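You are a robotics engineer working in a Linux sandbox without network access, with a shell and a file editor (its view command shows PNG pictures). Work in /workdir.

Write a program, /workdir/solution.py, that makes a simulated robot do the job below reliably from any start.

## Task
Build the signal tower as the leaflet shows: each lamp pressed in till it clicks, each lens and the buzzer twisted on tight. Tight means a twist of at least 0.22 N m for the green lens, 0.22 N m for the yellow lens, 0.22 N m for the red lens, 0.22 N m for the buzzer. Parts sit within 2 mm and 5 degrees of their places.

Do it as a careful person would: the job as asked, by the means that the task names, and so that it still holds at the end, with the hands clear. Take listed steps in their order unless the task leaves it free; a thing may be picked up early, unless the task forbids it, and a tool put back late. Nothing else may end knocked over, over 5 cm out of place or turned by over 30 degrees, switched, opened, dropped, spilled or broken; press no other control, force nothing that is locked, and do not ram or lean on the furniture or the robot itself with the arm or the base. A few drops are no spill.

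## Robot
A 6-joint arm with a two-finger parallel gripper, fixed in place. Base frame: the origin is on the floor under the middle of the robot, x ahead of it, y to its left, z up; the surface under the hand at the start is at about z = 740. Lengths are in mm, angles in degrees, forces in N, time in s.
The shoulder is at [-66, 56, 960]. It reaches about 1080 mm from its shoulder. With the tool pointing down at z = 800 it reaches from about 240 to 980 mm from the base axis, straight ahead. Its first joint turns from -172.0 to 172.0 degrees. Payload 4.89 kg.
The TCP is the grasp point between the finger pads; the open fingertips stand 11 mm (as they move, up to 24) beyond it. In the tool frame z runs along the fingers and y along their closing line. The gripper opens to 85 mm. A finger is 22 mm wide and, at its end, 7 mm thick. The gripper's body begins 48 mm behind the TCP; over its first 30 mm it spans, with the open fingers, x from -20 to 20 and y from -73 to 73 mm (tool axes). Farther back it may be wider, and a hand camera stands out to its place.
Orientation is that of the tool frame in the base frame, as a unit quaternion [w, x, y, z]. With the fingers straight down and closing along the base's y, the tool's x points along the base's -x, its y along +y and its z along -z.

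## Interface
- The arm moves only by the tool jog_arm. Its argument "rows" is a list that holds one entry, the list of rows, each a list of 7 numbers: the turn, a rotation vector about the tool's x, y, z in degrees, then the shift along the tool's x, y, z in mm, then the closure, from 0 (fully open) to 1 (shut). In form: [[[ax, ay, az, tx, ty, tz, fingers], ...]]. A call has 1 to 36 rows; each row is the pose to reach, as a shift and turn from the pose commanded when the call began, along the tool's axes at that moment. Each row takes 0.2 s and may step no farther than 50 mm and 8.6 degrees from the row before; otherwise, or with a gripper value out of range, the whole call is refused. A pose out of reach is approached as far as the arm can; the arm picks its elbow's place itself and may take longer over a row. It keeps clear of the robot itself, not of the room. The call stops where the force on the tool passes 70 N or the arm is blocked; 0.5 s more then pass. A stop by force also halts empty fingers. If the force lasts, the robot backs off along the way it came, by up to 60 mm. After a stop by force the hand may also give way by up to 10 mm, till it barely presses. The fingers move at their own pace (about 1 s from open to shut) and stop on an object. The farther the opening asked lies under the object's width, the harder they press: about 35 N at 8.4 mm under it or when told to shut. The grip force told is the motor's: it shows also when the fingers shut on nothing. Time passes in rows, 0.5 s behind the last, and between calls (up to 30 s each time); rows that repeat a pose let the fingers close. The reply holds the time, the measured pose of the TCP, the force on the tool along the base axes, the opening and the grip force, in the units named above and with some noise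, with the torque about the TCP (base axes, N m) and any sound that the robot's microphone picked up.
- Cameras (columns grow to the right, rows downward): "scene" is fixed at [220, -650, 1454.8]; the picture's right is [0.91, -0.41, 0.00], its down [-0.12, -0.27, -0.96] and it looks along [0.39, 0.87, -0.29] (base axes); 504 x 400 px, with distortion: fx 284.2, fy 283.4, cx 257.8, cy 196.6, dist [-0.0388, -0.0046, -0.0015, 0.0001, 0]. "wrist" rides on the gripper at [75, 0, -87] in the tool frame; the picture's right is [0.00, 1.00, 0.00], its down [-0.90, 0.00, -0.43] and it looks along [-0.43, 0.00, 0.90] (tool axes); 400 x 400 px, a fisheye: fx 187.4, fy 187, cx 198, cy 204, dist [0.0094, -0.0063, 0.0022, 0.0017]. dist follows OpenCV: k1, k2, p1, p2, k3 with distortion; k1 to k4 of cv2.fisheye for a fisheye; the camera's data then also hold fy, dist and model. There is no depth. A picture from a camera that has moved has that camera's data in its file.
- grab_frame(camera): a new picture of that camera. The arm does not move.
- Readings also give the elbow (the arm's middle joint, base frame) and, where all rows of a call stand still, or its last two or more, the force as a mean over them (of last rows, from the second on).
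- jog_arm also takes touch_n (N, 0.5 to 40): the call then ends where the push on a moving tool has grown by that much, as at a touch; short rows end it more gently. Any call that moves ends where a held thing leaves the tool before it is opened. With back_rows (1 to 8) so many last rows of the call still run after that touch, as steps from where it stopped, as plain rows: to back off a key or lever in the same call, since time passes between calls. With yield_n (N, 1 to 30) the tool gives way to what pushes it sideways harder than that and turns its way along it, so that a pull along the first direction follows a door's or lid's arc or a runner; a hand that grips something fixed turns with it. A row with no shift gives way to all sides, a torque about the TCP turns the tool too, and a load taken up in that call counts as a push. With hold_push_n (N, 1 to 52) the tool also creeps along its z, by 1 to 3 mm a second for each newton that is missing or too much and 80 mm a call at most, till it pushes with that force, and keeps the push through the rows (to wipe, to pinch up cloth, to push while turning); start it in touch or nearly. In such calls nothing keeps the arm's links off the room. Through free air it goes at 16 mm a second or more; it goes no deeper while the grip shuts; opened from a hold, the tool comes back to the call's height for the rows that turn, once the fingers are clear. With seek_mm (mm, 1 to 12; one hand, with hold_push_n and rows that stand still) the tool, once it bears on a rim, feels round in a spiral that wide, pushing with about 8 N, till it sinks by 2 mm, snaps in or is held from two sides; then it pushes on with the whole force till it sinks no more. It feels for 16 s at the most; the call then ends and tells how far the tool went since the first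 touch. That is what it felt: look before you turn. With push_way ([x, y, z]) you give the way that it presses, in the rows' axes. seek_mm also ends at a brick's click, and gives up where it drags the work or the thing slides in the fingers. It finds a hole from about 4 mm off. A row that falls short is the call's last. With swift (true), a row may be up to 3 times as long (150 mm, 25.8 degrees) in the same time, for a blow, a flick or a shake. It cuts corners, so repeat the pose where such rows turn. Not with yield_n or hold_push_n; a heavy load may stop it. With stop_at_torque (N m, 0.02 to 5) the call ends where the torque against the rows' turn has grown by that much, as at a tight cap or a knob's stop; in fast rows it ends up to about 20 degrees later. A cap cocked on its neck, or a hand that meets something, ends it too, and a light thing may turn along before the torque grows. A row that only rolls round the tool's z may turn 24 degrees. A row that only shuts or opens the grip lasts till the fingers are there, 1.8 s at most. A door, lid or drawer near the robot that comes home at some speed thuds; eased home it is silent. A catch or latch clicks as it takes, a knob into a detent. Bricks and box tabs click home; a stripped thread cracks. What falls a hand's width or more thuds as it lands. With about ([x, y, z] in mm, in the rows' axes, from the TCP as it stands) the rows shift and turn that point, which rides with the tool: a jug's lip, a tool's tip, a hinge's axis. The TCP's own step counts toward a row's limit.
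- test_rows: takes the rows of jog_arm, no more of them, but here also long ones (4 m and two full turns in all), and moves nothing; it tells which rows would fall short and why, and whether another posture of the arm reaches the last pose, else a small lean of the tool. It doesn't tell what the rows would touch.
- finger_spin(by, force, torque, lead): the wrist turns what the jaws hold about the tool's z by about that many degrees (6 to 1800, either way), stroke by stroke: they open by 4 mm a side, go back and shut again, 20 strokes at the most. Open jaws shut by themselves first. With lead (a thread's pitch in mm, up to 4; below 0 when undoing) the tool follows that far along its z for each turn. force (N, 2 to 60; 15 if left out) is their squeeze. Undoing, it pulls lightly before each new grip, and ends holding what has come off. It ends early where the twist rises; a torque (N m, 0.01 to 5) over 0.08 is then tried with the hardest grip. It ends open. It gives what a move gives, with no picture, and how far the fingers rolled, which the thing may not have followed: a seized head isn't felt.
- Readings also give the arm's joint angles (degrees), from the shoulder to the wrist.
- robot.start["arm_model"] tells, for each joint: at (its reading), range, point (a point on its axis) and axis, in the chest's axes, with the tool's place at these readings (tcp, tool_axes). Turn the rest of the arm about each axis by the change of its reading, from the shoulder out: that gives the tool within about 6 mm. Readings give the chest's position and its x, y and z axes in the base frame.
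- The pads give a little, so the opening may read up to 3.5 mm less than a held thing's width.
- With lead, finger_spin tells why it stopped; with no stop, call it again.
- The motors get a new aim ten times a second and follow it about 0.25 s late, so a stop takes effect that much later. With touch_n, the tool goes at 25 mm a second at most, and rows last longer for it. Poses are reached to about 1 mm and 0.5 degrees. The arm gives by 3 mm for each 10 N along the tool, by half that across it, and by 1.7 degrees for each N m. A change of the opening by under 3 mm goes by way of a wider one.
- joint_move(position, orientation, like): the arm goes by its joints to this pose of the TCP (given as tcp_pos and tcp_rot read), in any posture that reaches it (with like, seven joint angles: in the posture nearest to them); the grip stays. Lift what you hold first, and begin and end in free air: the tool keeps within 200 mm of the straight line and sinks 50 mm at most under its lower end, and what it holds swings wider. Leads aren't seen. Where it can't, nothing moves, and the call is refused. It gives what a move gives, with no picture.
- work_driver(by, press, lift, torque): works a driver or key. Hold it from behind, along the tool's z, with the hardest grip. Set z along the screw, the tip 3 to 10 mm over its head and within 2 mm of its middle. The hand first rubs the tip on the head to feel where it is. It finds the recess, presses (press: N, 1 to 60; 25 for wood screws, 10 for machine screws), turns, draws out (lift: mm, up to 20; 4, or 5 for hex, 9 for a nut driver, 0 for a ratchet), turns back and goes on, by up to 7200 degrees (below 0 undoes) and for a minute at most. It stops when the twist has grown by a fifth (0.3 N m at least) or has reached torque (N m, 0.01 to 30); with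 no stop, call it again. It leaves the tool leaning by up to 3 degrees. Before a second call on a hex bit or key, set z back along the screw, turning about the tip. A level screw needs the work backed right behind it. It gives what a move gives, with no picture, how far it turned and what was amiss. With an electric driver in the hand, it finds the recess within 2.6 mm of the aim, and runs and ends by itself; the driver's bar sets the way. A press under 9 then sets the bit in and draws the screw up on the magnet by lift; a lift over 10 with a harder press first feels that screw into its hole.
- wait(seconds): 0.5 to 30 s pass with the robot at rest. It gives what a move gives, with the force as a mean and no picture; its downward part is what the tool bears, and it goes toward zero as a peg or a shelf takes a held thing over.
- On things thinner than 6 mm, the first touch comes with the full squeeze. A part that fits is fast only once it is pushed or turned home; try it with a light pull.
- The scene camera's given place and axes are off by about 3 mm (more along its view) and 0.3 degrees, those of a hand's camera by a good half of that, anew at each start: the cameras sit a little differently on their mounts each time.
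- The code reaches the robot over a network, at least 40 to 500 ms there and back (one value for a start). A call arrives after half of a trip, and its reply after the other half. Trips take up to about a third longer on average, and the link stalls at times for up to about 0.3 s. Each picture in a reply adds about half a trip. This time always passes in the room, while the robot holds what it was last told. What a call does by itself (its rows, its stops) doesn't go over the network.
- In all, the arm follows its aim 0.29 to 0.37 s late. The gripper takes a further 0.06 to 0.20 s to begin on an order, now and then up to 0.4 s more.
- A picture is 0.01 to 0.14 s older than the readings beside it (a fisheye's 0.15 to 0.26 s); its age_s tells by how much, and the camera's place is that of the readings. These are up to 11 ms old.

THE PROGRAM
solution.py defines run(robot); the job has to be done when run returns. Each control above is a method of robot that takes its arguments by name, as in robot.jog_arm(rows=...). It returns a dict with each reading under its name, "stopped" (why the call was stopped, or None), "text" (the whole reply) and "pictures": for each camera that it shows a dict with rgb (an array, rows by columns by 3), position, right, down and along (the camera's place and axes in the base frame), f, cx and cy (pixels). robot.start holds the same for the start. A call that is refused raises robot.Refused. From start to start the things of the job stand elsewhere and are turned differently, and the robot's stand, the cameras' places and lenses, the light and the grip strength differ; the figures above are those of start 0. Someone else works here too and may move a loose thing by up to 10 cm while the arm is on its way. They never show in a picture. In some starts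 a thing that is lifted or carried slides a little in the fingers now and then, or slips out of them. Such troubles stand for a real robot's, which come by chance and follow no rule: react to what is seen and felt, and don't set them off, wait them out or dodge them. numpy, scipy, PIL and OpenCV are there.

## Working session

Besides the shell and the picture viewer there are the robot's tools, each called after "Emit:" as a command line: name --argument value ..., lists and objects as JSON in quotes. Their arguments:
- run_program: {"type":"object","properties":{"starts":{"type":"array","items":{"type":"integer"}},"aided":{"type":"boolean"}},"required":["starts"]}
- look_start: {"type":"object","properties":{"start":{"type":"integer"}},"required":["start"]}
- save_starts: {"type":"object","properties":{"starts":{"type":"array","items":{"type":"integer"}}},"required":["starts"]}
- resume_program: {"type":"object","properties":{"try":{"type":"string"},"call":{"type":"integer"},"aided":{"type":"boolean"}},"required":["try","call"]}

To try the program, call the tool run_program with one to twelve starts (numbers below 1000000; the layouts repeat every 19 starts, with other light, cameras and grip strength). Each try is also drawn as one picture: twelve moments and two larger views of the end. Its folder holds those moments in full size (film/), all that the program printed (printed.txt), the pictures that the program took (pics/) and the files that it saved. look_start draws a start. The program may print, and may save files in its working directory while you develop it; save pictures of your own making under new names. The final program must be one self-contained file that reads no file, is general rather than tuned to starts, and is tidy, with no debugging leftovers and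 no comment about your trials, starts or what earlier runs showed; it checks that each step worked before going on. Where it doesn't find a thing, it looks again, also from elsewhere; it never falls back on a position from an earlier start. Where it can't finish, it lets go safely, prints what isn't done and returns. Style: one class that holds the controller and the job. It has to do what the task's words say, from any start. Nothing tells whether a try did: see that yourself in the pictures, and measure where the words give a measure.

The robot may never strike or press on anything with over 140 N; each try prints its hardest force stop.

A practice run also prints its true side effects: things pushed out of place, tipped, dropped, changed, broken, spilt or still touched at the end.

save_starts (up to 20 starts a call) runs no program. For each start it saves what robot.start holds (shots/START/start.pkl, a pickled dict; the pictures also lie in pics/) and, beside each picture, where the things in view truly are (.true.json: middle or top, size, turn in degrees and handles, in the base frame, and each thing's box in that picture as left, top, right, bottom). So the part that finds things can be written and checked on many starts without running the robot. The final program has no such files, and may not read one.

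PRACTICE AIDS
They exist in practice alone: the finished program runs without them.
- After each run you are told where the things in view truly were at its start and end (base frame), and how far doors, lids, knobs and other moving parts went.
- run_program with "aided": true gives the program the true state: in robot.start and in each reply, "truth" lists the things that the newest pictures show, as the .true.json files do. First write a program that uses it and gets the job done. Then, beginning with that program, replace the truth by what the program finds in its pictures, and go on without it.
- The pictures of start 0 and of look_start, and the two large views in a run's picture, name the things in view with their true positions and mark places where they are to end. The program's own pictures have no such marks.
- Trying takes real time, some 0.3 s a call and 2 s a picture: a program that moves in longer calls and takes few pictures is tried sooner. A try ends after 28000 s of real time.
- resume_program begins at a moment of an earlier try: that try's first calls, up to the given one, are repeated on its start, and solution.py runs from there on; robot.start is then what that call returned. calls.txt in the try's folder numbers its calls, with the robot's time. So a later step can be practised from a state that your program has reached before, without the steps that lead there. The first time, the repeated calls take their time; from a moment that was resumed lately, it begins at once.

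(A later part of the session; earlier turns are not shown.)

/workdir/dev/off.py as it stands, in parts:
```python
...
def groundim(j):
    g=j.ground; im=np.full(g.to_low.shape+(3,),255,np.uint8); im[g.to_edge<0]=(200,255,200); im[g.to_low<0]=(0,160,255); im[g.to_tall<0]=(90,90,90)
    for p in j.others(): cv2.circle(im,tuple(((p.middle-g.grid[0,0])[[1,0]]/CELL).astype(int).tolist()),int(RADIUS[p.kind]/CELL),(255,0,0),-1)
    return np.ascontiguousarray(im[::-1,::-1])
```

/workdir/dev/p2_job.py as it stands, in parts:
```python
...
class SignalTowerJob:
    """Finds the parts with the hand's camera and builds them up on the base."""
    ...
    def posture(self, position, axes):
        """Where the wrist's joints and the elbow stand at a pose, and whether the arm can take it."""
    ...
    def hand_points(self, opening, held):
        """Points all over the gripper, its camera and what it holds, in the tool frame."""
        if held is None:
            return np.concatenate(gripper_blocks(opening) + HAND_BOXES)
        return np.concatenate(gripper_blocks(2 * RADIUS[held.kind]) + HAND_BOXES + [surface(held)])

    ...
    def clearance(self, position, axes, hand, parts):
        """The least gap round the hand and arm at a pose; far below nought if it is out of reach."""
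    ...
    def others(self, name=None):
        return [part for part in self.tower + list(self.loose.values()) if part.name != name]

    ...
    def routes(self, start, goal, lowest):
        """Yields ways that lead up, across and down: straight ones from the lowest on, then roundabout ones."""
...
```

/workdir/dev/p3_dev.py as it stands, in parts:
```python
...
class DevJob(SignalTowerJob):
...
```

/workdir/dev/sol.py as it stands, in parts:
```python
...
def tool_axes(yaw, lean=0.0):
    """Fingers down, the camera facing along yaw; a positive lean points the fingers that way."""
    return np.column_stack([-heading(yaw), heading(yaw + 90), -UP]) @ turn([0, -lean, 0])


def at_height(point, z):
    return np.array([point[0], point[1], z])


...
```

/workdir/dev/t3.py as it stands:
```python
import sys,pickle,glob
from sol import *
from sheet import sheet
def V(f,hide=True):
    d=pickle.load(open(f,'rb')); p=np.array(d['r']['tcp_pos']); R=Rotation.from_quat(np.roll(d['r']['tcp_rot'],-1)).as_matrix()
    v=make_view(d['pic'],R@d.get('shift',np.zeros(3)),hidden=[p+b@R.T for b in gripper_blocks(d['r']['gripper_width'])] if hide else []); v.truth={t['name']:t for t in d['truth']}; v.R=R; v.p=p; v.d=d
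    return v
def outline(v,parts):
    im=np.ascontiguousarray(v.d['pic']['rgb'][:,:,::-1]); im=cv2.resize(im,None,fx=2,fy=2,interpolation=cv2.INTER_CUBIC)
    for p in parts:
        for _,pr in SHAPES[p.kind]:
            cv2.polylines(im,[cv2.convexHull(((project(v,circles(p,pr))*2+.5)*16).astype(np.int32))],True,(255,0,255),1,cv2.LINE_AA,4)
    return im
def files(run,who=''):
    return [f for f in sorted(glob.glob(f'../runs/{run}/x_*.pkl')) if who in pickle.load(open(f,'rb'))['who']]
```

```bash
cd /workdir/dev; cat p1_vision.py
```

```text
"""Builds the signal tower: green, yellow and red lamp, each under its lens, then the buzzer.

Lengths are in mm, angles in degrees, forces in N and torques in N m.
"""
from collections import Counter
from contextlib import suppress
from itertools import product, takewhile
from types import SimpleNamespace

import cv2
import numpy as np
from scipy import ndimage
from scipy.spatial.transform import Rotation

TABLE = 740.0
SEAT = TABLE + 75.0  # where the first lamp and the first lens sit
STOREY = 48.0
UP = np.array([0.0, 0.0, 1.0])
FLAT = np.array([1.0, 1.0, 0.0])
CAMERA = np.array([75.0, 0.0, -87.0])
FULL_OPENING = 85.0

STEPS = ("green lamp", "green lens", "yellow lamp", "yellow lens", "red lamp", "red lens", "buzzer")
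CHANNELS = ("green", "yellow", "red", "dark", "table", "light")

# What each kind of surface shows in the CHANNELS; ANY where that is left open.
ANY = np.nan
LOOKS = {
    "green": (1, 0, 0, 0, ANY, ANY),
    "yellow": (0, 1, 0, 0, ANY, ANY),
    "red": (0, 0, 1, 0, ANY, ANY),
    "dark": (0, 0, 0, 1, ANY, ANY),
    "mouth": (0, 0, 0, 1, ANY, ANY),
    "hollow": (0, 0, 0, 1, ANY, 0),
    "rings": (0, 0, 0, ANY, ANY, 1),
    "metal": (0, 0, 0, ANY, 0, ANY),
    "any": (ANY, ANY, ANY, ANY, 0, ANY),
}

# Each part is a stack of convex sections round its axis: (look, [(height, radius), ...]).
# "own" stands for the part's colour; through a "mouth" the dark ceiling of a lens shows.
SHAPES = {
    "lamp": [("metal", [(0, 7.5), (9, 7.5)]),
             ("any", [(9, 7.5), (12, 7.5)]),
             ("own", [(12, 8.8), (34, 8.8), (37, 7)])],
    "lens": [("mouth", [(-0.1, 21.5)]),
             ("own", [(0, 25), (41, 25)]),
             ("dark", [(41, 25), (48, 25)]),
             ("dark", [(48, 20.5), (55, 20.5)]),
             ("any", [(55, 10.5), (58, 10.5)])],
    "buzzer": [("hollow", [(-0.1, 16)]),
               ("dark", [(0, 25), (25, 25), (28, 22.5)]),
               ("rings", [(28.1, 16.5)])],
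    "base": [("dark", [(0, 35), (5, 35)]),
             ("dark", [(5, 15), (14, 15)]),
             ("any", [(14, 12.5), (44, 12.5)]),
             ("dark", [(44, 21), (48, 25), (75, 25)]),
             ("dark", [(75, 20.5), (82, 20.5)]),
             ("any", [(82, 10.5), (85, 10.5)])],
}
CEILING = [(41, 23)]
HEIGHT = {"lamp": 37.0, "lens": 58.0, "buzzer": 28.0, "base": 85.0}
RADIUS = {"lamp": 9.0, "lens": 25.0, "buzzer": 25.0, "base": 25.0}
WAIST = {"lamp": 24.5, "lens": 26.0, "buzzer": 14.0, "base": 60.0}  # height of the body's middle
TAPE_WIDTH = 11.0
GOOD_MATCH = 0.7
SURE_MATCH = 0.78
CELL = 3.0  # of the maps of the table


# ---------------------------------------------------------------- geometry

def unit(v):
    return v / (np.linalg.norm(v, axis=-1, keepdims=True) + 1e-12)


def heading(angle):
    return np.array([np.cos(np.radians(angle)), np.sin(np.radians(angle)), 0.0])


def angle_of(v):
    return float(np.degrees(np.arctan2(v[1], v[0])))


def turn(vector):
    return Rotation.from_rotvec(vector, degrees=True).as_matrix()


def turn_between(a, b):
    """Rotation vector from orientation a to b, in a's axes."""
    return Rotation.from_matrix(a.T @ b).as_rotvec(degrees=True)


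def tool_axes(yaw, lean=0.0):
    """Fingers down, the camera facing along yaw; a positive lean points the fingers that way."""
    return np.column_stack([-heading(yaw), heading(yaw + 90), -UP]) @ turn([0, -lean, 0])


def at_height(point, z):
    return np.array([point[0], point[1], z])


def make_part(name, middle, axis=UP):
    """A part with the middle of its body at a point; the axis runs from its foot to its top."""
    kind = name.split()[-1]
    return SimpleNamespace(name=name, kind=kind, colour=name.split()[0], middle=middle, axis=axis,
                           foot=middle - WAIST[kind] * axis)


def on_table(name, place, axis=UP):
    """A part that stands, lies or stands on its head on the table."""
    kind = name.split()[-1]
    height = {1: WAIST[kind], 0: RADIUS[kind], -1: HEIGHT[kind] - WAIST[kind]}[round(axis[2])]
    return make_part(name, at_height(place, TABLE + height), axis)


def is_upright(part):
    return part.axis[2] > 0.5


def is_lying(part):
    return abs(part.axis[2]) < 0.5


def is_on_tower(part):
    return part.middle[2] > SEAT


def circles(part, profile, count=20):
    """Points on the circles (height, radius) round a part's axis."""
    across = unit(np.cross(part.axis, UP if abs(part.axis[2]) < 0.6 else heading(0)))
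    angles = np.linspace(0, 2 * np.pi, count, endpoint=False)[:, None]
    ring = np.cos(angles) * across + np.sin(angles) * np.cross(part.axis, across)
    return np.concatenate([part.foot + height * part.axis + radius * ring for height, radius in profile])


def surface(part):
    """Points all over a part."""
    rings = [ring for _, profile in SHAPES[part.kind] for a, b in zip(profile, profile[1:])
             for ring in np.linspace(a, b, int((b[0] - a[0]) / 8) + 2)]
    return circles(part, rings, 16)


def fingertip(opening):
    """How far the fingertips stand beyond the TCP; they swing on links of 57 mm."""
    return np.sqrt(57 ** 2 - (opening / 2 - 6) ** 2) - 33


def block(front, back):
    """Points that fill the space between two rectangles (z, x from, x to, y from, y to)."""
    def spread(a, b):
        return np.linspace(a, b, int(np.max(np.abs(np.subtract(b, a))) / 12) + 2)
    return np.array([(x, y, z) for z, x0, x1, y0, y1 in spread(front, back)
                     for x in spread(x0, x1) for y in spread(y0, y1)])


def gripper_blocks(opening):
    """Fingers, their links and the palm, in the tool frame."""
    half, tip = opening / 2, fingertip(opening)
    side = [block((tip, -11, 11, half, half + 12), (tip - 40, -14, 14, half, half + 16)),
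            block((tip - 40, -19, 19, half, half + 34), (-92, -20, 20, 0, 64 + opening / 12))]
    return side + [b * [1, -1, 1] for b in side] + [block((-48, -20, 20, -42, 42), (-92, -20, 20, -42, 42))]


def corner_distance(a, b):
    """Distance from a solid, given the distances beyond two of its faces; negative inside."""
    return np.hypot(np.maximum(a, 0), np.maximum(b, 0)) + np.minimum(np.maximum(a, b), 0)


# The camera, its bracket, the plug opposite and the gripper's round body, in the tool frame.
HAND_BOXES = [block((-79, 66, 100, -16, 16), (-117, 66, 100, -16, 16)),
              block((-102, 38, 66, -6, 6), (-126, 38, 66, -6, 6)),
              block((-79, -56, -32, -20, 20), (-123, -56, -32, -20, 20)),
              np.array([38 * heading(angle) - back * UP for angle in range(0, 360, 15) for back in range(90, 190, 16)])]


# ---------------------------------------------------------------- pictures

def ramp(x, low, high):
    return np.clip((x - low) / (high - low), 0, 1)


def square(size):
    return np.ones((size, size), np.uint8)


def project(view, points):
    """Pixels at which points of the base frame show."""
    local = (points - view.position) @ view.axes.T
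    k = view.dist
    off_axis = np.hypot(local[..., 0], local[..., 1]) + 1e-9
    angle = np.arctan2(off_axis, local[..., 2])
    if view.fisheye:
        radius = angle * np.polyval([k[3], k[2], k[1], k[0], 1], angle ** 2)
    else:
        slope = np.tan(np.minimum(angle, 1.05))
        radius = np.where(angle < 1.05, slope * np.polyval([k[1], k[0], 1], slope ** 2), 9)
    return local[..., :2] * (radius / off_axis)[..., None] * view.focal + view.centre


def sample(view, image, points):
    """An image's values where a grid of points shows in it."""
    pixels = project(view, points).astype(np.float32)
    return cv2.remap(image, pixels[..., 0], pixels[..., 1], cv2.INTER_LINEAR)


def table_grid(centre, half, cell=CELL):
    steps = np.arange(-half, half + 1, cell)
    x, y = np.meshgrid(centre[0] + steps, centre[1] + steps, indexing="ij")
    return np.dstack([x, y, np.full(x.shape, TABLE)])


def bare_table(views, grid):
    """The cells in which any view shows the table top."""
    return np.max([sample(view, view.table, grid) for view in views], axis=0) > 0.7


def wide_patches(mask, radius):
    """The parts of a mask into which a disc fits."""
    core = CELL * ndimage.distance_transform_edt(mask) > radius
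    return core.any() & (CELL * ndimage.distance_transform_edt(~core) <= radius + CELL)


def largest_patch(mask):
    labels, _ = ndimage.label(mask)
    return mask & (labels == np.bincount(labels[mask], minlength=1).argmax())


def signed_distance(mask):
    return CELL * (ndimage.distance_transform_edt(~mask) - ndimage.distance_transform_edt(mask))


def on_grid(grid, values, points):
    """What a map of the table tells at given points."""
    cells = np.moveaxis(np.atleast_2d(points - grid[0, 0])[..., :2], -1, 0) / CELL
    return ndimage.map_coordinates(values, cells, order=1, mode="nearest")


def find_tape(view, yellow):
    """The pixels along the yellow tape lines on the table."""
    grid = table_grid(view.position, 480)
    marked = sample(view, yellow * view.valid, grid) > 0.5
    labels, _ = ndimage.label(marked & ~wide_patches(marked, 13), square(3))
    tape = np.zeros(yellow.shape, np.uint8)
    for label, box in enumerate(ndimage.find_objects(labels), 1):
        if CELL * np.hypot(*labels[box].shape) > 90:
            dx, dy, x, y = cv2.fitLine(np.float32(grid[labels == label][:, :2]), cv2.DIST_L1, 0, 0.01, 0.01)[:, 0]
            line = [x, y, TABLE] + np.arange(-500, 501, 20)[:, None] * [dx, dy, 0]
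            across = TAPE_WIDTH / 2 * np.array([-dy, dx, 0])
            cv2.fillPoly(tape, [project(view, np.r_[line + across, line[::-1] - across]).round().astype(np.int32)], 1)
    return cv2.dilate(tape, square(3))


def with_edges(core, tint):
    """A colour's share in its plain pixels and in the mixed ones round them."""
    level = cv2.dilate(core * tint, square(5))
    return ramp(level, 4, 9) * ramp(tint / np.maximum(level, 1), 0.2, 0.7)


def make_view(picture, shift=0.0, hidden=()):
    """A picture with its camera and, for each pixel, how well it fits each of CHANNELS."""
    view = SimpleNamespace(
        position=np.array(picture["position"]) + shift, dist=picture.get("dist", np.zeros(5)),
        axes=np.array([picture["right"], picture["down"], picture["along"]]),
        focal=np.array([picture["f"], picture.get("fy", picture["f"])]),
        centre=np.array([picture["cx"], picture["cy"]]), fisheye=picture.get("model") == "fisheye")
    rgb = cv2.GaussianBlur(np.asarray(picture["rgb"], np.float32), (0, 0), 0.5)
    valid = np.ones(rgb.shape[:2], np.uint8)
    if view.fisheye:
        rows, columns = np.indices(valid.shape)
        valid[np.hypot(columns - view.centre[0], rows - view.centre[1]) > 1.1 * view.focal[0]] = 0
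    for points in hidden:
        cv2.fillConvexPoly(valid, cv2.convexHull(project(view, points).round().astype(np.int32)), 0)
    view.valid = cv2.erode(valid, square(7)).astype(np.float32)

    # The blue table top is the reference for brightness and colour cast.
    hue, saturation, value = cv2.split(cv2.cvtColor(rgb, cv2.COLOR_RGB2HSV))
    blue = (abs(hue - 212) < 20) & (saturation > 0.3) & (value > 70)
    if blue.sum() > 2000:
        rgb = rgb * np.float32([100, 135, 175]) / np.median(rgb[blue], axis=0)
    r, g, b = cv2.split(rgb)
    scale = rgb.max(axis=2) + 25
    tint = g - 0.533 * r - 0.467 * b  # nought for the table and for all greys
    green = ramp((g - np.maximum(r, 0.5 * r + 0.55 * b)) / scale, 0.06, 0.22)
    yellow = ramp((np.minimum(r, g) - b) / scale, 0.05, 0.25) * (1 - green)
    red = ramp(-tint / scale, 0.05, 0.11) * ramp(r - g, 2, 10)
    green, yellow, red = with_edges(green, tint), with_edges(yellow, tint), with_edges(red, -tint)
    plain = np.clip(1 - 2 * (green + yellow + red), 0, 1)
    table = plain * ramp((b - r) / scale, 0.21, 0.29) * ramp(b, 55, 85)
    fringe = (1 - cv2.erode(plain, square(5))) * ramp(g, 65, 90)
    dark = plain * (1 - fringe) * (1 - ramp(b - r, 22, 50)) * (1 - ramp(b, 100, 140))
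    lines = ramp(cv2.morphologyEx(r, cv2.MORPH_TOPHAT, square(5)), 10, 18)
    light = np.maximum(cv2.dilate(ramp(r, 65, 90), square(5)), cv2.dilate(lines, square(7)))
    view.colours = np.dstack([green, yellow, red, dark, table, light])
    view.tape = find_tape(view, yellow)
    view.table = np.maximum(table, view.tape * yellow) * view.valid
    return view


def own_channels(name):
    """The colours in which a part stands out."""
    return [CHANNELS.index(colour) for colour in name.split()[:-1] + ["dark"] * ("lamp" not in name)]


def beyond_outline(view, part, profile, pixels):
    """How far pixels lie outside the outline of one of a part's sections."""
    corners = cv2.convexHull(project(view, circles(part, profile)).astype(np.float32))[:, 0]
    normals = unit(np.roll(corners, -1, axis=0) - corners)[:, ::-1] * np.float32([1, -1])
    return (normals @ pixels.T - (normals * corners).sum(axis=1)[:, None]).max(axis=0)


def paint(view, part, pixels, seen, canvas):
    """Draws a part over a canvas of pixels; also gives each pixel's distance from its outline."""
    level = (view.position - part.foot) @ part.axis
    outside = np.full(len(pixels), np.inf)
    far_to_near = sorted(SHAPES[part.kind], key=lambda s: -abs(np.clip(level, s[1][0][0], s[1][-1][0]) - level))
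    for look, profile in far_to_near:
        distance = beyond_outline(view, part, profile, pixels)
        if look == "mouth":
            distance = np.maximum(distance, beyond_outline(view, part, CEILING, pixels))
        cover = 0.5 - 0.5 * np.tanh(distance)[:, None]
        wanted = np.float32(LOOKS[part.colour if look == "own" else look])
        canvas = canvas + cover * (np.where(np.isnan(wanted), seen, wanted) - canvas)
        outside = np.minimum(outside, distance)
    return canvas, outside


def bounds(view, part, margin):
    pixels = project(view, circles(part, [ring for _, profile in SHAPES[part.kind] for ring in profile], 12))
    margin = 2 + margin * view.focal[0] / np.linalg.norm(part.middle - view.position)
    return (pixels.min(axis=0) - margin).astype(int), (pixels.max(axis=0) + margin).astype(int) + 2


def cut_patch(view, part, others):
    """The pixels round a part, with what the other parts put behind it and in front of it."""
    low, high = np.maximum(bounds(view, part, 10), 0)
    rows, columns = np.nonzero(view.valid[low[1]:high[1], low[0]:high[0]])
    pixels = np.column_stack([columns + low[0], rows + low[1]])
    seen = view.colours[pixels[:, 1], pixels[:, 0]]
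    behind, keep = seen.copy(), np.ones(len(seen), bool)
    for channel in own_channels(part.name):
        behind[:, channel] *= view.tape[pixels[:, 1], pixels[:, 0]] * (CHANNELS[channel] == "yellow")
    pixels, left_open = pixels.astype(np.float32), behind if part.kind == "lamp" else seen
    for other in sorted(others, key=lambda o: -np.linalg.norm(o.middle - view.position)):
        other_low, other_high = bounds(view, other, 0)
        if len(seen) and (other_low < high).all() and (other_high > low).all():
            behind, outside = paint(view, other, pixels, left_open, behind)
            if np.linalg.norm(other.middle - view.position) < np.linalg.norm(part.middle - view.position):
                keep &= outside > 1
    return SimpleNamespace(view=view, pixels=pixels[keep], seen=seen[keep], behind=behind[keep])


def cut_patches(views, part, others):
    return [patch for patch in (cut_patch(view, part, others) for view in views) if len(patch.pixels)]


def differences(part, patches):
    """By how much the drawn part and the pictures differ, pixel by pixel."""
    return np.concatenate([[0]] + [(paint(p.view, part, p.pixels, p.seen, p.behind)[0] - p.seen).ravel()
                                   for p in patches])


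def match(part, views, others):
    """1 if the pictures show a part just as it is drawn, 0 if they show bare table there."""
    wrong = wrong_if_absent = 3.0
    for patch in cut_patches(views, part, others):
        drawn, outside = paint(patch.view, part, patch.pixels, patch.seen, patch.behind)
        wrong += ((drawn - patch.seen)[outside < 3] ** 2).sum()
        bare = patch.behind.copy()
        bare[:, CHANNELS.index("table")] = 1
        wrong_if_absent += ((paint(patch.view, part, patch.pixels, bare, bare)[0] - bare) ** 2).sum()
    return 1 - wrong / wrong_if_absent


def slid(part, change):
    """A part shifted along x and y and turned about the vertical."""
    return make_part(part.name, part.middle + change * FLAT, turn(4 * change[2] * UP) @ part.axis)


def fit(part, views, others):
    """Slides a part till its drawing agrees with the pictures."""
    patches = cut_patches(views, part, others)
    for _ in range(16):
        difference = differences(part, patches)
        slopes = np.array([differences(slid(part, 0.2 * e), patches) - difference for e in np.eye(3)]) / 0.2
        step = np.clip(-np.linalg.solve(slopes @ slopes.T + 0.05 * np.eye(3), slopes @ difference), -4, 4)
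        part = slid(part, step)
        if np.abs(step).max() < 0.03:
            break
    part.match = match(part, views, others)
    return part


def solid_places(views, grid, height, channels, radius):
    """Middles of the patches, at a height over the open table, that show the given colours in every view."""
    points = grid + height * UP
    agreed, count = ~wide_patches(~bare_table(views, grid), 55), 0
    for view in views:
        valid = sample(view, view.valid, points) > 0.5
        colour = sample(view, view.colours[..., channels].sum(axis=2), points)
        markings = cv2.morphologyEx(colour, cv2.MORPH_CLOSE, square(7)) * (1 - sample(view, view.table, points))
        agreed &= ~valid | (np.maximum(colour, markings) > 0.3)
        count = count + valid
    agreed = ndimage.binary_fill_holes(agreed & (count >= min(2, len(views))))
    depth = ndimage.gaussian_filter(CELL * ndimage.distance_transform_edt(agreed), 0.7)
    peaks = (depth >= radius) & (depth == ndimage.maximum_filter(depth, 7))
    labels, number = ndimage.label(peaks, square(3))
    return [grid[labels == label].mean(axis=0) for label in range(1, number + 1)]


def fallen_poses(name, place):
    return [on_table(name, place, axis) for axis in [-UP] + [heading(angle) for angle in range(0, 360, 30)]]


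def guesses(name, views, grid, fallen):
    """Poses in which a part might be."""
    kind = name.split()[-1]
    height = {"lamp": 10 if fallen else 24, "lens": 25, "buzzer": 14, "base": 60}[kind]
    places = solid_places(views, grid, height, own_channels(name), 0.35 * RADIUS[kind])
    return [pose for place in places for pose in (fallen_poses(name, place) if fallen else [on_table(name, place)])]


def overlap(a, b):
    return np.linalg.norm((a.middle - b.middle)[:2]) < 0.75 * (RADIUS[a.kind] + RADIUS[b.kind])


def has_table_round(part, views):
    """Tells a real part from its print on the leaflet."""
    ring = circles(on_table(part.name, part.middle), [(0, RADIUS[part.kind] + 18)])[None]
    return np.max([sample(view, view.table, ring) for view in views], axis=0).mean() > 0.35


def best_fit(candidates, views, others):
    """The candidate pose that, once fitted, explains the pictures best."""
    candidates = [c for c in candidates if has_table_round(c, views) and not any(overlap(c, o) for o in others)]
    candidates.sort(key=lambda c: -match(c, views, others))
    fits = [fit(c, views, others) for c in candidates[:3]]
    fits = [f for f in fits if not any(overlap(f, o) for o in others)]
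    return max(fits, key=lambda f: f.match, default=None)


def find_parts(names, views, grid, known):
    """The named parts that the views show on the table, the plainest ones first."""
    upright = {name: guesses(name, views, grid, False) for name in names}
    first = [best_fit(upright[name], views, known) for name in names]
    found = {}
    for part in sorted(filter(None, first), key=lambda p: -p.match):
        if part.match > GOOD_MATCH and not any(overlap(part, other) for other in found.values()):
            found[part.name] = part
    for name in sorted(names, key=lambda n: n not in found):
        others = known + [part for part in found.values() if part.name != name]
        part = best_fit([found.pop(name)] if name in found else upright[name], views, others)
        if name != "base" and (part is None or part.match < 0.9):
            fallen = best_fit(guesses(name, views, grid, True), views, others)
            if fallen and (part is None or fallen.match > part.match + 0.04):
                part = fallen
        if part and part.match > GOOD_MATCH:
            found[name] = part
    return found
```

```bash
cd /workdir/dev; cat p3_dev.py; cat off.py; cat mk.sh; cat lg.sh; cat ed.py; cat t10.py; ls ../runs/038_start190005 ../runs/038_start190005/pics | head -40
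```

```text
import pickle, time, inspect
class DevJob(SignalTowerJob):
    def __init__(s, robot):
        s.logf=open('log.txt','w'); s.n=0; s.npic=0
        super().__init__(robot)
    def log(s,*a):
        print(*a,file=s.logf,flush=True)
    def who(s):
        skip={'read','jog','move','rest','who','look','look_from','run','build','log','<module>','<listcomp>'}
        f=inspect.currentframe(); out=[]
        while f:
            if f.f_code.co_name not in skip and f.f_code.co_name not in out and 'self' in f.f_locals and f.f_locals['self'] is s: out.append(f.f_code.co_name)
            f=f.f_back
        return '<'.join(out[:2])
    def read(s,r):
        super().read(r)
        extra={k:v for k,v in r.items() if k not in ('text','time','tcp_pos','tcp_rot','contact_force','mean force','moment','gripper_width','gripper_force','truth','pictures','elbow','arm_model') and not k.startswith(('joint','chest','stopped in')) and v}
        s.log(s.n,f"t{r['time']:.0f}",s.who(),r['tcp_pos'],'y%.1f'%angle_of(-s.axes[:,0]),'l%.1f'%np.degrees(np.arccos(min(1,-s.axes[2,2]))),'F',np.round(r.get('mean force',r['contact_force']),1).tolist(),'M',r['moment'][2],'w',r['gripper_width'],r['gripper_force'],str(extra)[:200] if extra else '')
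        s.n+=1
    def look(s):
        real=s.robot; got={}
        def grab(camera):
            got.update(real.grab_frame(camera=camera)); return got
        s.robot=SimpleNamespace(grab_frame=grab)
        try: v=super().look()
        finally: s.robot=real
        s.truth={t['name']:t for t in got.get('truth',[])}
        pickle.dump(dict(pic=got['pictures']['wrist'],r={k:x for k,x in s.reply.items() if k!='pictures'},truth=got.get('truth',[]),shift=s.camera_shift,held=s.held,others=s.others(),who=s.who()),open(f'x_{s.n:03d}.pkl','wb'))
        note=''
        if s.held and s.held.name in s.truth:
            t=s.truth[s.held.name]; c=s.held.foot+HEIGHT[s.held.kind]/2*s.held.axis
            note=f"HELD {s.held.name} true-est {((np.array(t['centre'])-s.position)@s.axes-c).round(1)} tilt {t['tilt']} est {np.degrees(np.arccos(min(1,(s.axes@s.held.axis)[2]))):.1f}"
        s.log(s.n,'PIC',s.who(),note); s.n+=1
        return v
    def err(s,p):
        t=s.truth.get(p.name)
        return ((p.foot+HEIGHT[p.kind]/2*p.axis-t['centre']).round(1),t['tilt']) if t else ''
    def refit(s,part,view,tolerance=20,least=.6):
        try: q=super().refit(part,view,tolerance,least); tag='  FIT'
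        except RuntimeError: q=fit(part,[view],s.others(part.name)); tag='  NOFIT'; raise
        finally: s.log(tag,part.name,q.middle.round(1),'' if is_upright(q) else q.axis.round(2),'d %.1f'%np.linalg.norm(q.middle-part.middle),'m %.2f'%q.match,*s.err(q))
        return q
    def travel(s,position,axes):
        super().travel(position,axes)
        if s.held and 'truth' in s.reply: s.look()
    def survey(s,names):
        t=time.time(); super().survey(names)
        for p in s.loose.values(): s.log('  SURVEY',p.name,p.middle.round(),p.axis.round(2),'m %.2f'%p.match,*s.err(p))
        if len(s.loose)<len(names): print('missing',[n for n in names if n not in s.loose])
    def measure_base(s):
        super().measure_base(); s.log('  BASE',s.centre.round(2),s.camera_shift.round(2))
    def set_down(s):
        s.log('  SETDOWN',s.held.name); super().set_down()
    def build(s):
        if s.n>1: print('  @',s.n)
        super().build()

def run(robot):
    import traceback
    t=time.process_time()
    try: DevJob(robot).run()
    except Exception as e:
        f=traceback.extract_tb(e.__traceback__)[-1]; print('CRASH',repr(e)[:200],f.name,f.line); open('tb.txt','w').write(traceback.format_exc())
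    print('cpu %.0f'%(time.process_time()-t))
from t3 import *
import os,time
def job_at(run,call):
    """offline job with the state at a picture"""
    start=pickle.load(open('../shots/%d/start.pkl'%(int(run.split('start')[1])%19),'rb'))
    j=SignalTowerJob(SimpleNamespace(start=start,Refused=KeyError))
    fs=[f for f in files(run,'survey') if int(f[-7:-4])<=call]
    k=len(fs)-1
    while k and int(fs[k][-7:-4])-int(fs[k-1][-7:-4])<=3: k-=1
    fs=fs[k:]
    vs=[V(f) for f in fs]; v=V(f'../runs/{run}/x_{call:03d}.pkl'); d=v.d
    j.read(d['r']); j.held=d['held']; j.camera_shift=d['shift']
    j.tower=[p for p in d['others'] if p.kind=='base' or p.foot[2]>810]; j.loose={p.name:p for p in d['others'] if not(p.kind=='base' or p.foot[2]>810)}
    j.centre=j.tower[0].foot; g=table_grid(j.centre,660); j.map_ground(g,bare_table(vs,g)); j.v=v; j.vs=vs
    return j
def groundim(j):
    g=j.ground; im=np.full(g.to_low.shape+(3,),255,np.uint8); im[g.to_edge<0]=(200,255,200); im[g.to_low<0]=(0,160,255); im[g.to_tall<0]=(90,90,90)
    for p in j.others(): cv2.circle(im,tuple(((p.middle-g.grid[0,0])[[1,0]]/CELL).astype(int).tolist()),int(RADIUS[p.kind]/CELL),(255,0,0),-1)
    return np.ascontiguousarray(im[::-1,::-1])
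cd /workdir/dev; cat p1_vision.py p2_job.py > sol.py; cat sol.py "$@" > ../solution.py; python3 -m py_compile ../solution.py
awk -v a=$2 -v b=$3 '/^[0-9]/{n=$1} n>=a&&n<=b' /workdir/runs/$1/log.txt | sed -E "s/'stopped': .stopped in row ([0-9]+): (.{28})[^}]*/\1 \2/" | cut -c1-${4:-150}
def sub(s,a,b,n=1):
    assert s.count(a)>=1,(a,s.count(a))
    assert n!=1 or s.count(a)==1,(a,s.count(a))
    return s.replace(a,b)
def cut(s,a,b,new):
    i=s.index(a); j=s.index(b,i); return s[:i]+new+s[j:]
from off import *
from multiprocessing import Pool
def one(run):
    j=job_at(run,int(files(run,'measure')[4][-7:-4])); g=j.ground
    near=((g.to_tall<0)&((g.grid-j.centre)@g.backward<-150)).sum()
    return run.split('start')[1]+':'+','.join(n for n,p in j.loose.items() if not j.straight_grasp(p))+f' near-tall {near} back {angle_of(g.backward):.0f} places {len(j.free_places("buzzer"))};'
runs=[[x.split('/')[-1] for p in ('027','020','019') for x in glob.glob(f'/workdir/runs/{p}_start{s}')][0] for s in range(19)]+['034_start76013','035_start76013']
with Pool(4) as p: print(*p.map(one,runs))
../runs/038_start190005:
calls.txt
film
film.png
pics
printed.txt
solution.py

../runs/038_start190005/pics:
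000_scene.json
000_scene.png
000_wrist.json
000_wrist.png
003_wrist.json
003_wrist.png
006_wrist.json
006_wrist.png
008_wrist.json
008_wrist.png
011_wrist.json
011_wrist.png
014_wrist.json
014_wrist.png
016_wrist.json
016_wrist.png
022_wrist.json
022_wrist.png
024_wrist.json
024_wrist.png
027_wrist.json
027_wrist.png
030_wrist.json
030_wrist.png
032_wrist.json
032_wrist.png
038_wrist.json
038_wrist.png
040_wrist.json
040_wrist.png
043_wrist.json
```

```bash
cd /workdir/dev; cat > e16.py <<'EOF'

_travel=DevJob.travel
def travel(s,position,axes):
    try: _travel(s,position,axes)
    except RuntimeError:
        pickle.dump(dict(start={k:v for k,v in s.robot.start.items()},state={k:v for k,v in s.__dict__.items() if k not in('robot','logf','troubles')},goal=(position,axes)),open('state.pkl','wb'))
        raise KeyboardInterrupt if False else ZeroDivisionError('saved')
DevJob.travel=travel
EOF
sh mk.sh p3_dev.py e16.py
```

```text
(no output)
```

Emit:
run_program --starts '[190005]' --aided true

```text
start 190005: the program ran to its end; ended at 36 s after 13 calls; force stops 0; side effects: none; picture: runs/039_start190005/film.png
truly, at the start (base frame, mm): green lamp middle [666.0, 477.0, 758.0], turned 168.0 degrees; green lens middle [691.0, 306.0, 769.0], turned -170.0 degrees; yellow lamp middle [519.0, 640.0, 758.0], turned -178.0 degrees; yellow lens middle [582.0, 762.0, 769.0], turned -85.0 degrees; red lamp middle [788.0, 628.0, 758.0], turned 46.0 degrees; red lens middle [751.0, 459.0, 769.0], turned 106.0 degrees; buzzer middle [527.0, 526.0, 754.0], turned 151.0 degrees
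truly, at the end (base frame, mm): green lamp middle [666.0, 477.0, 758.0], turned 168.0 degrees; green lens middle [691.0, 306.0, 769.0], turned -170.0 degrees; yellow lamp middle [519.0, 640.0, 758.0], turned -178.0 degrees; yellow lens middle [582.0, 762.0, 769.0], turned -85.0 degrees; red lamp middle [788.0, 628.0, 758.0], turned 46.0 degrees; red lens middle [751.0, 459.0, 769.0], turned 106.0 degrees; buzzer middle [527.0, 526.0, 754.0], turned 151.0 degrees; signal tower leaflet middle [980.0, 548.0, 873.0], turned -90.0 degrees
CRASH ZeroDivisionError('saved') travel raise KeyboardInterrupt if False else ZeroDivisionError('saved')
cpu 10
```

```bash
cd /workdir/dev; cat ../runs/039_start190005/log.txt | cut -c1-170; cat > t11.py <<'EOF'
from off import *
def load(f):
    d=pickle.load(open(f,'rb'))
    j=SignalTowerJob(SimpleNamespace(start=d['start'],Refused=KeyError)); j.__dict__.update(d['state']); return j,d['goal']
if __name__=='__main__':
    j,goal=load('../runs/039_start190005/state.pkl')
    hand=j.hand_points(85,None); parts=j.others()
    ends=[(j.position,j.axes),goal]
    print([j.clearance(*e,hand,parts) for e in ends],[ (j.posture(*e).slack,j.posture(*e).roll) for e in ends],goal[0])
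    for poses in list(j.routes(*ends,min(j.position[2],goal[0][2])))[::4]:
        print([int(j.clearance(*p,hand,parts)) for p in poses],[int(j.posture(*p).slack) for p in poses])
    im=groundim(j); im[(j.ground.to_wall<0)[::-1,::-1]]=(0,0,0)
    cv2.imwrite('/workdir/view/a.png',im)
EOF
python3 t11.py | cut -c1-330
```

```text
0 t0 __init__ [329.1, 388.1, 1040.4] y0.1 l0.0 F [0.7, -0.2, -1.0] M 0.01 w 85.3 0.2 
1 t2 take_posture<face [368.3, 419.6, 1167.5] y38.8 l11.9 F [-0.8, 0.0, 0.1] M 0.01 w 85.3 0.2 
2 t3 take_posture<face [438.7, 357.5, 1167.5] y28.5 l12.0 F [0.2, 0.0, -0.3] M -0.03 w 85.3 0.1 
3 PIC find_workplace 
4 t9 travel<survey_view [769.9, 452.3, 1075.3] y63.2 l7.8 F [0.1, 0.2, -0.1] M 0.0 w 85.3 0.1 
5 PIC survey_view<survey 
6 t13 travel<survey_view [569.5, 458.4, 1101.8] y42.1 l25.1 F [-0.3, -0.1, -0.0] M -0.03 w 85.3 0.0 
7 PIC survey_view<survey 
8 t18 travel<survey_view [583.7, 660.0, 1075.3] y20.9 l8.0 F [-0.3, 0.2, 0.2] M 0.01 w 85.3 0.1 
9 PIC survey_view<survey 
  SURVEY green lamp [667. 478. 764.] [0. 0. 1.] m 0.89 [0.6 1.  0.5] 0
  SURVEY green lens [692. 308. 766.] [0. 0. 1.] m 0.88 [1.  2.3 0. ] 0
  SURVEY yellow lamp [520. 641. 764.] [0. 0. 1.] m 0.86 [1.3 0.6 0.5] 0
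  SURVEY yellow lens [583. 762. 766.] [0. 0. 1.] m 0.88 [ 1.2 -0.3  0. ] 0
  SURVEY red lamp [788. 627. 764.] [0. 0. 1.] m 0.94 [ 0.2 -0.7  0.5] 0
  SURVEY red lens [752. 461. 766.] [0. 0. 1.] m 0.89 [1.  1.8 0. ] 0
  SURVEY buzzer [529. 527. 754.] [0. 0. 1.] m 0.89 [1.5 1.5 0. ] 0
  SURVEY base [728. 535. 800.] [0. 0. 1.] m 0.94
10 t31 travel<measure_base [733.5, 459.7, 877.9] y-86.5 l0.2 F [0.2, -0.2, -0.2] M -0.03 w 85.3 0.1 
11 PIC measure_base 
  FIT base [729.8 536.3 800. ]  d 2.4 m 0.99
12 t36 travel<measure_base [799.1, 508.2, 878.8] y-21.1 l0.2 F [-0.1, -0.1, 0.0] M -0.02 w 85.3 0.2 
13 PIC measure_base 
  FIT base [729.3 536.6 800. ]  d 0.6 m 0.98
[np.float64(67.34401001962462), -500.0] [(np.float64(14.716938066161106), 46.97274459351652), (np.float64(3.332954815767266), -54.85914065681055)] [730.97660965 611.53646983 878.        ]
[67, 67, 62, 57, 53, 50, 49, 49, 49, 49, 48, 48, 48, 49, 52, 56, 61, 61, -500, -500] [14, 14, 15, 15, 15, 15, 16, 16, 16, 16, 15, 15, 15, 14, 14, 13, 13, 13, 3, 3]
[80, 95, 112, 129, 129, 127, 125, 123, 123, 122, 123, 123, 123, 123, 122, 122, 122, 122, 123, 124, 124, 107, 91, 77, -500, -500] [12, 10, 8, 4, 4, 5, 6, 7, 8, 9, 10, 10, 11, 11, 12, 12, 12, 12, 12, 12, 12, 11, 9, 6, 3, 3]
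[81, 98, 117, 138, 159, 181, 201, 201, 202, 202, 202, 202, 202, 202, 202, 202, 202, 202, 202, 202, 202, 202, 202, 202, 179, 157, 136, 115, 96, 80, -500, -500] [15, 15, 14, 13, 11, 9, 5, 5, 6, 6, 6, 6, 6, 6, 6, 6, 6, 6, 6, 5, 5, 4, 4, 4, 6, 7, 8, 7, 7, 5, 3, 3]
[67, 67, 62, 57, 53, 50, 49, 49, 49, 49, 48, 48, 48, 48, 49, 52, 56, 61, 61, -500, -500] [14, 14, 15, 15, 15, 15, 15, 15, 15, 15, 15, 15, 15, 15, 14, 14, 13, 13, 13, 3, 3]
[80, 95, 112, 129, 129, 127, 125, 123, 123, 122, 122, 123, 123, 123, 123, 122, 122, 122, 122, 123, 124, 124, 107, 91, 77, -500, -500] [12, 10, 8, 4, 4, 5, 6, 7, 8, 9, 9, 10, 10, 11, 11, 11, 12, 12, 12, 12, 12, 12, 11, 9, 6, 3, 3]
[81, 98, 117, 138, 159, 181, 201, 201, 202, 202, 202, 202, 202, 202, 202, 202, 202, 202, 202, 202, 202, 202, 202, 202, 202, 179, 157, 136, 115, 96, 80, -500, -500] [15, 15, 14, 13, 11, 9, 5, 5, 6, 6, 6, 6, 6, 6, 6, 6, 6, 6, 6, 5, 5, 5, 4, 4, 4, 6, 7, 8, 7, 7, 5, 3, 3]
[67, 67, -500, -500, -500, -500, -500, -500, -500, -500, -500, -500, -500, -500, -500, -500, -500, -500, 61, 61, -500, -500] [14, 14, 0, -15, -30, -45, -61, -76, -91, -107, -122, -122, -103, -83, -63, -44, -25, -5, 13, 13, 3, 3]
[80, 95, 112, 129, 129, -500, -500, -500, -500, -500, -500, -500, -500, -500, -500, -500, -500, -500, -500, -500, -500, 124, 124, 107, 91, 77, -500, -500] [12, 10, 8, 4, 4, -9, -23, -37, -51, -66, -80, -94, -109, -124, -124, -104, -84, -64, -45, -25, -6, 12, 12, 11, 9, 6, 3, 3]
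[81, 98, 117, 138, 159, 181, 201, 201, -500, -500, -500, -500, -500, -500, -500, -500, -500, -500, -500, -500, -500, -500, -500, -500, 202, 202, 179, 157, 136, 115, 96, 80, -500, -500] [15, 15, 14, 13, 11, 9, 5, 5, -8, -22, -36, -51, -65, -80, -95, -109, -124, -124, -105, -87, -68, -50, -31, -13, 4, 4, 6, 7, 8, 7, 7, 5, 3, 3]
[67, 67, 52, 43, 42, 42, 42, 46, 59, 69, 74, 74, 53, 42, 42, 42, 44, 61, 61, -500, -500] [14, 14, 30, 46, 61, 77, 92, 108, 123, 138, 153, 153, 129, 106, 83, 60, 36, 13, 13, 3, 3]
[80, 95, 112, 129, 129, 123, 122, 122, 122, 122, 125, 133, 140, 144, 144, 131, 123, 122, 122, 122, 124, 124, 107, 91, 77, -500, -500] [12, 10, 8, 4, 4, 20, 36, 52, 68, 83, 99, 114, 129, 144, 144, 122, 101, 79, 57, 35, 12, 12, 11, 9, 6, 3, 3]
[81, 98, 117, 138, 159, 181, 201, 201, 202, 202, 202, 202, 204, 209, 216, 222, 225, 225, 214, 206, 202, 202, 202, 202, 202, 179, 157, 136, 115, 96, 80, -500, -500] [15, 15, 14, 13, 11, 9, 5, 5, 20, 35, 49, 64, 78, 92, 106, 120, 133, 133, 112, 91, 69, 47, 26, 4, 4, 6, 7, 8, 7, 7, 5, 3, 3]
[67, 67, -500, -500, -500, -500, -500, -500, -500, -500, -500, -500, -500, -500, -500, -500, -500, -500, -500, -500, -500, -500, -500, -500, 61, 61, -500, -500] [14, 14, -8, -31, -54, -77, -101, -124, -147, -171, -194, -218, -241, -241, -218, -194, -171, -148, -124, -101, -78, -55, -32, -9, 13, 13, 3, 3]
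[80, 95, 112, 129, 129, -500, -500, -500, -500, -500, -500, -500, -500, -500, -500, -500, -500, -500, -500, -500, -500, -500, -500, -500, -500, -500, -500, 124, 124, 107, 91, 77, -500, -500] [12, 10, 8, 4, 4, -17, -39, -61, -83, -106, -128, -150, -173, -195, -218, -241, -241, -217, -194, -170, -147, -124, -101, -78, -55, -32, -9
[81, 98, 117, 138, 159, 181, 201, 201, -500, -500, -500, -500, -500, -500, -500, -500, -500, -500, -500, -500, -500, -500, -500, -500, -500, -500, -500, -500, -500, -500, 202, 202, 179, 157, 136, 115, 96, 80, -500, -500] [15, 15, 14, 13, 11, 9, 5, 5, -15, -37, -59, -81, -104, -126, -148, -171, -193, -216, -238, -238, -216, -193,
[67, 67, 50, 43, 43, 42, 43, 56, 77, 100, 104, 102, 102, 106, 106, 101, 99, 94, 81, 59, 45, 42, 42, 42, 46, 61, 61, -500, -500] [14, 14, 36, 58, 79, 101, 122, 144, 165, 186, 207, 228, 249, 269, 269, 246, 223, 200, 177, 153, 130, 106, 83, 60, 36, 13, 13, 3, 3]
[80, 95, 112, 129, 129, 123, 122, 122, 122, 124, 131, 144, 161, 169, 174, 181, 186, 186, 182, 179, 166, 149, 136, 126, 122, 122, 122, 122, 124, 124, 107, 91, 77, -500, -500] [12, 10, 8, 4, 4, 26, 48, 69, 90, 112, 133, 154, 175, 195, 216, 236, 256, 256, 234, 212, 191, 169, 146, 124, 102, 80, 57, 35, 12, 12, 11, 9, 6, 3, 3]
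[81, 98, 117, 138, 159, 181, 201, 201, 202, 202, 202, 204, 210, 221, 235, 243, 247, 254, 261, 261, 258, 256, 243, 229, 218, 209, 204, 202, 202, 202, 202, 202, 179, 157, 136, 115, 96, 80, -500, -500] [15, 15, 14, 13, 11, 9, 5, 5, 27, 50, 71, 93, 115, 136, 157, 178, 198, 218, 238, 238, 217, 197, 176, 155, 134, 112, 91, 69, 48, 26,
```

View /workdir/view/a.png

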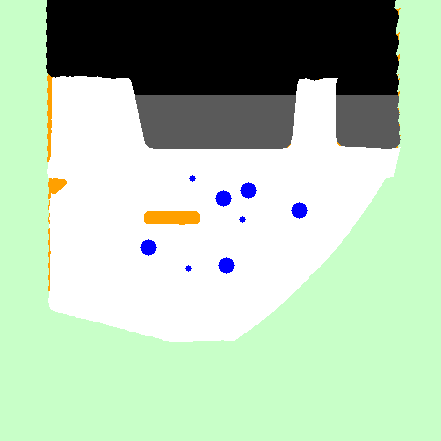

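Emit:
save_starts --starts '[190005,190024,190043,190062,190081,190100,190119,190138,190157,190176,190195,190214,190233,190252,190271,190290,190309,190328,190347,190366]'

```text
shots/190005: start.pkl, pics/000_scene.true.json, pics/000_wrist.true.json
shots/190024: start.pkl, pics/000_scene.true.json, pics/000_wrist.true.json
shots/190043: start.pkl, pics/000_scene.true.json, pics/000_wrist.true.json
shots/190062: start.pkl, pics/000_scene.true.json, pics/000_wrist.true.json
shots/190081: start.pkl, pics/000_scene.true.json, pics/000_wrist.true.json
shots/190100: start.pkl, pics/000_scene.true.json, pics/000_wrist.true.json
shots/190119: start.pkl, pics/000_scene.true.json, pics/000_wrist.true.json
shots/190138: start.pkl, pics/000_scene.true.json, pics/000_wrist.true.json
shots/190157: start.pkl, pics/000_scene.true.json, pics/000_wrist.true.json
shots/190176: start.pkl, pics/000_scene.true.json, pics/000_wrist.true.json
shots/190195: start.pkl, pics/000_scene.true.json, pics/000_wrist.true.json
shots/190214: start.pkl, pics/000_scene.true.json, pics/000_wrist.true.json
shots/190233: start.pkl, pics/000_scene.true.json, pics/000_wrist.true.json
shots/190252: start.pkl, pics/000_scene.true.json, pics/000_wrist.true.json
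shots/190271: start.pkl, pics/000_scene.true.json, pics/000_wrist.true.json
shots/190290: start.pkl, pics/000_scene.true.json, pics/000_wrist.true.json
shots/190309: start.pkl, pics/000_scene.true.json, pics/000_wrist.true.json
shots/190328: start.pkl, pics/000_scene.true.json, pics/000_wrist.true.json
shots/190347: start.pkl, pics/000_scene.true.json, pics/000_wrist.true.json
shots/190366: start.pkl, pics/000_scene.true.json, pics/000_wrist.true.json
```

```bash
cd /workdir/dev; cat > t12.py <<'EOF'
from off import *
for s in [5]+list(range(190005,190367,19)):
    st=pickle.load(open(f'../shots/{s}/start.pkl','rb'))
    j=SignalTowerJob(SimpleNamespace(start=st,Refused=KeyError))
    c=np.array([728.5,535.5,740])
    print(s,j.arm.origin.round(1),round(j.arm.upper+j.arm.fore,1),round(j.arm.side,1),round(j.arm.wrist,1),[round(j.posture(at_height(c,z),tool_axes(60)).slack,1) for z in (830,880,930,980,1000,1020)])
EOF
python3 t12.py
```

```text
5 [5.99e+01 3.00e-01 9.60e+02] 817.1 134.0 100.0 [np.float64(62.8), np.float64(53.8), np.float64(41.6), np.float64(26.5), np.float64(19.7), np.float64(12.4)]
190005 [ 6.020e+01 -1.000e-01  9.601e+02] 817.0 134.0 100.0 [np.float64(62.8), np.float64(53.8), np.float64(41.6), np.float64(26.5), np.float64(19.6), np.float64(12.3)]
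190024 [ 59.9   0.  960. ] 817.0 134.0 100.0 [np.float64(62.6), np.float64(53.6), np.float64(41.4), np.float64(26.3), np.float64(19.4), np.float64(12.2)]
190043 [ 6.000e+01 -1.000e-01  9.599e+02] 817.0 134.0 100.0 [np.float64(62.5), np.float64(53.5), np.float64(41.3), np.float64(26.2), np.float64(19.3), np.float64(12.0)]
190062 [ 59.9   0.  960. ] 817.0 134.0 100.1 [np.float64(62.7), np.float64(53.6), np.float64(41.5), np.float64(26.3), np.float64(19.5), np.float64(12.2)]
190081 [ 60.    0.  960.1] 817.0 133.9 100.0 [np.float64(62.7), np.float64(53.6), np.float64(41.5), np.float64(26.4), np.float64(19.5), np.float64(12.2)]
190100 [ 6.000e+01 -1.000e-01  9.599e+02] 817.1 134.0 100.0 [np.float64(62.7), np.float64(53.6), np.float64(41.5), np.float64(26.3), np.float64(19.5), np.float64(12.2)]
190119 [ 60.1   0.  960.1] 817.0 133.9 100.0 [np.float64(62.7), np.float64(53.7), np.float64(41.5), np.float64(26.4), np.float64(19.5), np.float64(12.2)]
190138 [ 5.98e+01 -1.00e-01  9.60e+02] 817.0 133.9 100.0 [np.float64(62.4), np.float64(53.4), np.float64(41.2), np.float64(26.1), np.float64(19.2), np.float64(12.0)]
190157 [6.010e+01 2.000e-01 9.599e+02] 817.0 134.1 100.0 [np.float64(62.9), np.float64(53.8), np.float64(41.7), np.float64(26.5), np.float64(19.7), np.float64(12.4)]
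190176 [ 6.000e+01 -1.000e-01  9.601e+02] 817.0 134.0 100.0 [np.float64(62.7), np.float64(53.6), np.float64(41.5), np.float64(26.4), np.float64(19.5), np.float64(12.2)]
190195 [6.000e+01 3.000e-01 9.602e+02] 817.0 134.0 100.0 [np.float64(62.9), np.float64(53.9), np.float64(41.7), np.float64(26.6), np.float64(19.8), np.float64(12.5)]
190214 [ 60.   0. 960.] 817.0 134.0 100.0 [np.float64(62.6), np.float64(53.6), np.float64(41.4), np.float64(26.3), np.float64(19.5), np.float64(12.2)]
190233 [ 6.0e+01 -1.0e-01  9.6e+02] 817.1 134.0 100.0 [np.float64(62.7), np.float64(53.6), np.float64(41.5), np.float64(26.3), np.float64(19.5), np.float64(12.2)]
190252 [ 60.2   0.  959.9] 816.9 134.0 100.0 [np.float64(62.7), np.float64(53.6), np.float64(41.4), np.float64(26.3), np.float64(19.4), np.float64(12.2)]
190271 [6.000e+01 1.000e-01 9.601e+02] 817.0 134.0 100.0 [np.float64(62.7), np.float64(53.7), np.float64(41.5), np.float64(26.4), np.float64(19.5), np.float64(12.3)]
190290 [ 5.98e+01 -1.00e-01  9.60e+02] 816.9 134.0 100.0 [np.float64(62.3), np.float64(53.3), np.float64(41.1), np.float64(26.0), np.float64(19.1), np.float64(11.8)]
190309 [6.010e+01 1.000e-01 9.598e+02] 817.0 134.0 100.0 [np.float64(62.7), np.float64(53.6), np.float64(41.5), np.float64(26.3), np.float64(19.5), np.float64(12.2)]
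190328 [ 60.1   0.  960. ] 816.9 134.0 100.0 [np.float64(62.7), np.float64(53.7), np.float64(41.5), np.float64(26.4), np.float64(19.5), np.float64(12.3)]
190347 [ 5.990e+01 -1.000e-01  9.602e+02] 817.0 134.0 100.0 [np.float64(62.5), np.float64(53.5), np.float64(41.3), np.float64(26.2), np.float64(19.4), np.float64(12.1)]
190366 [6.01e+01 2.00e-01 9.60e+02] 816.9 134.0 100.1 [np.float64(62.8), np.float64(53.8), np.float64(41.6), np.float64(26.5), np.float64(19.6), np.float64(12.4)]
```

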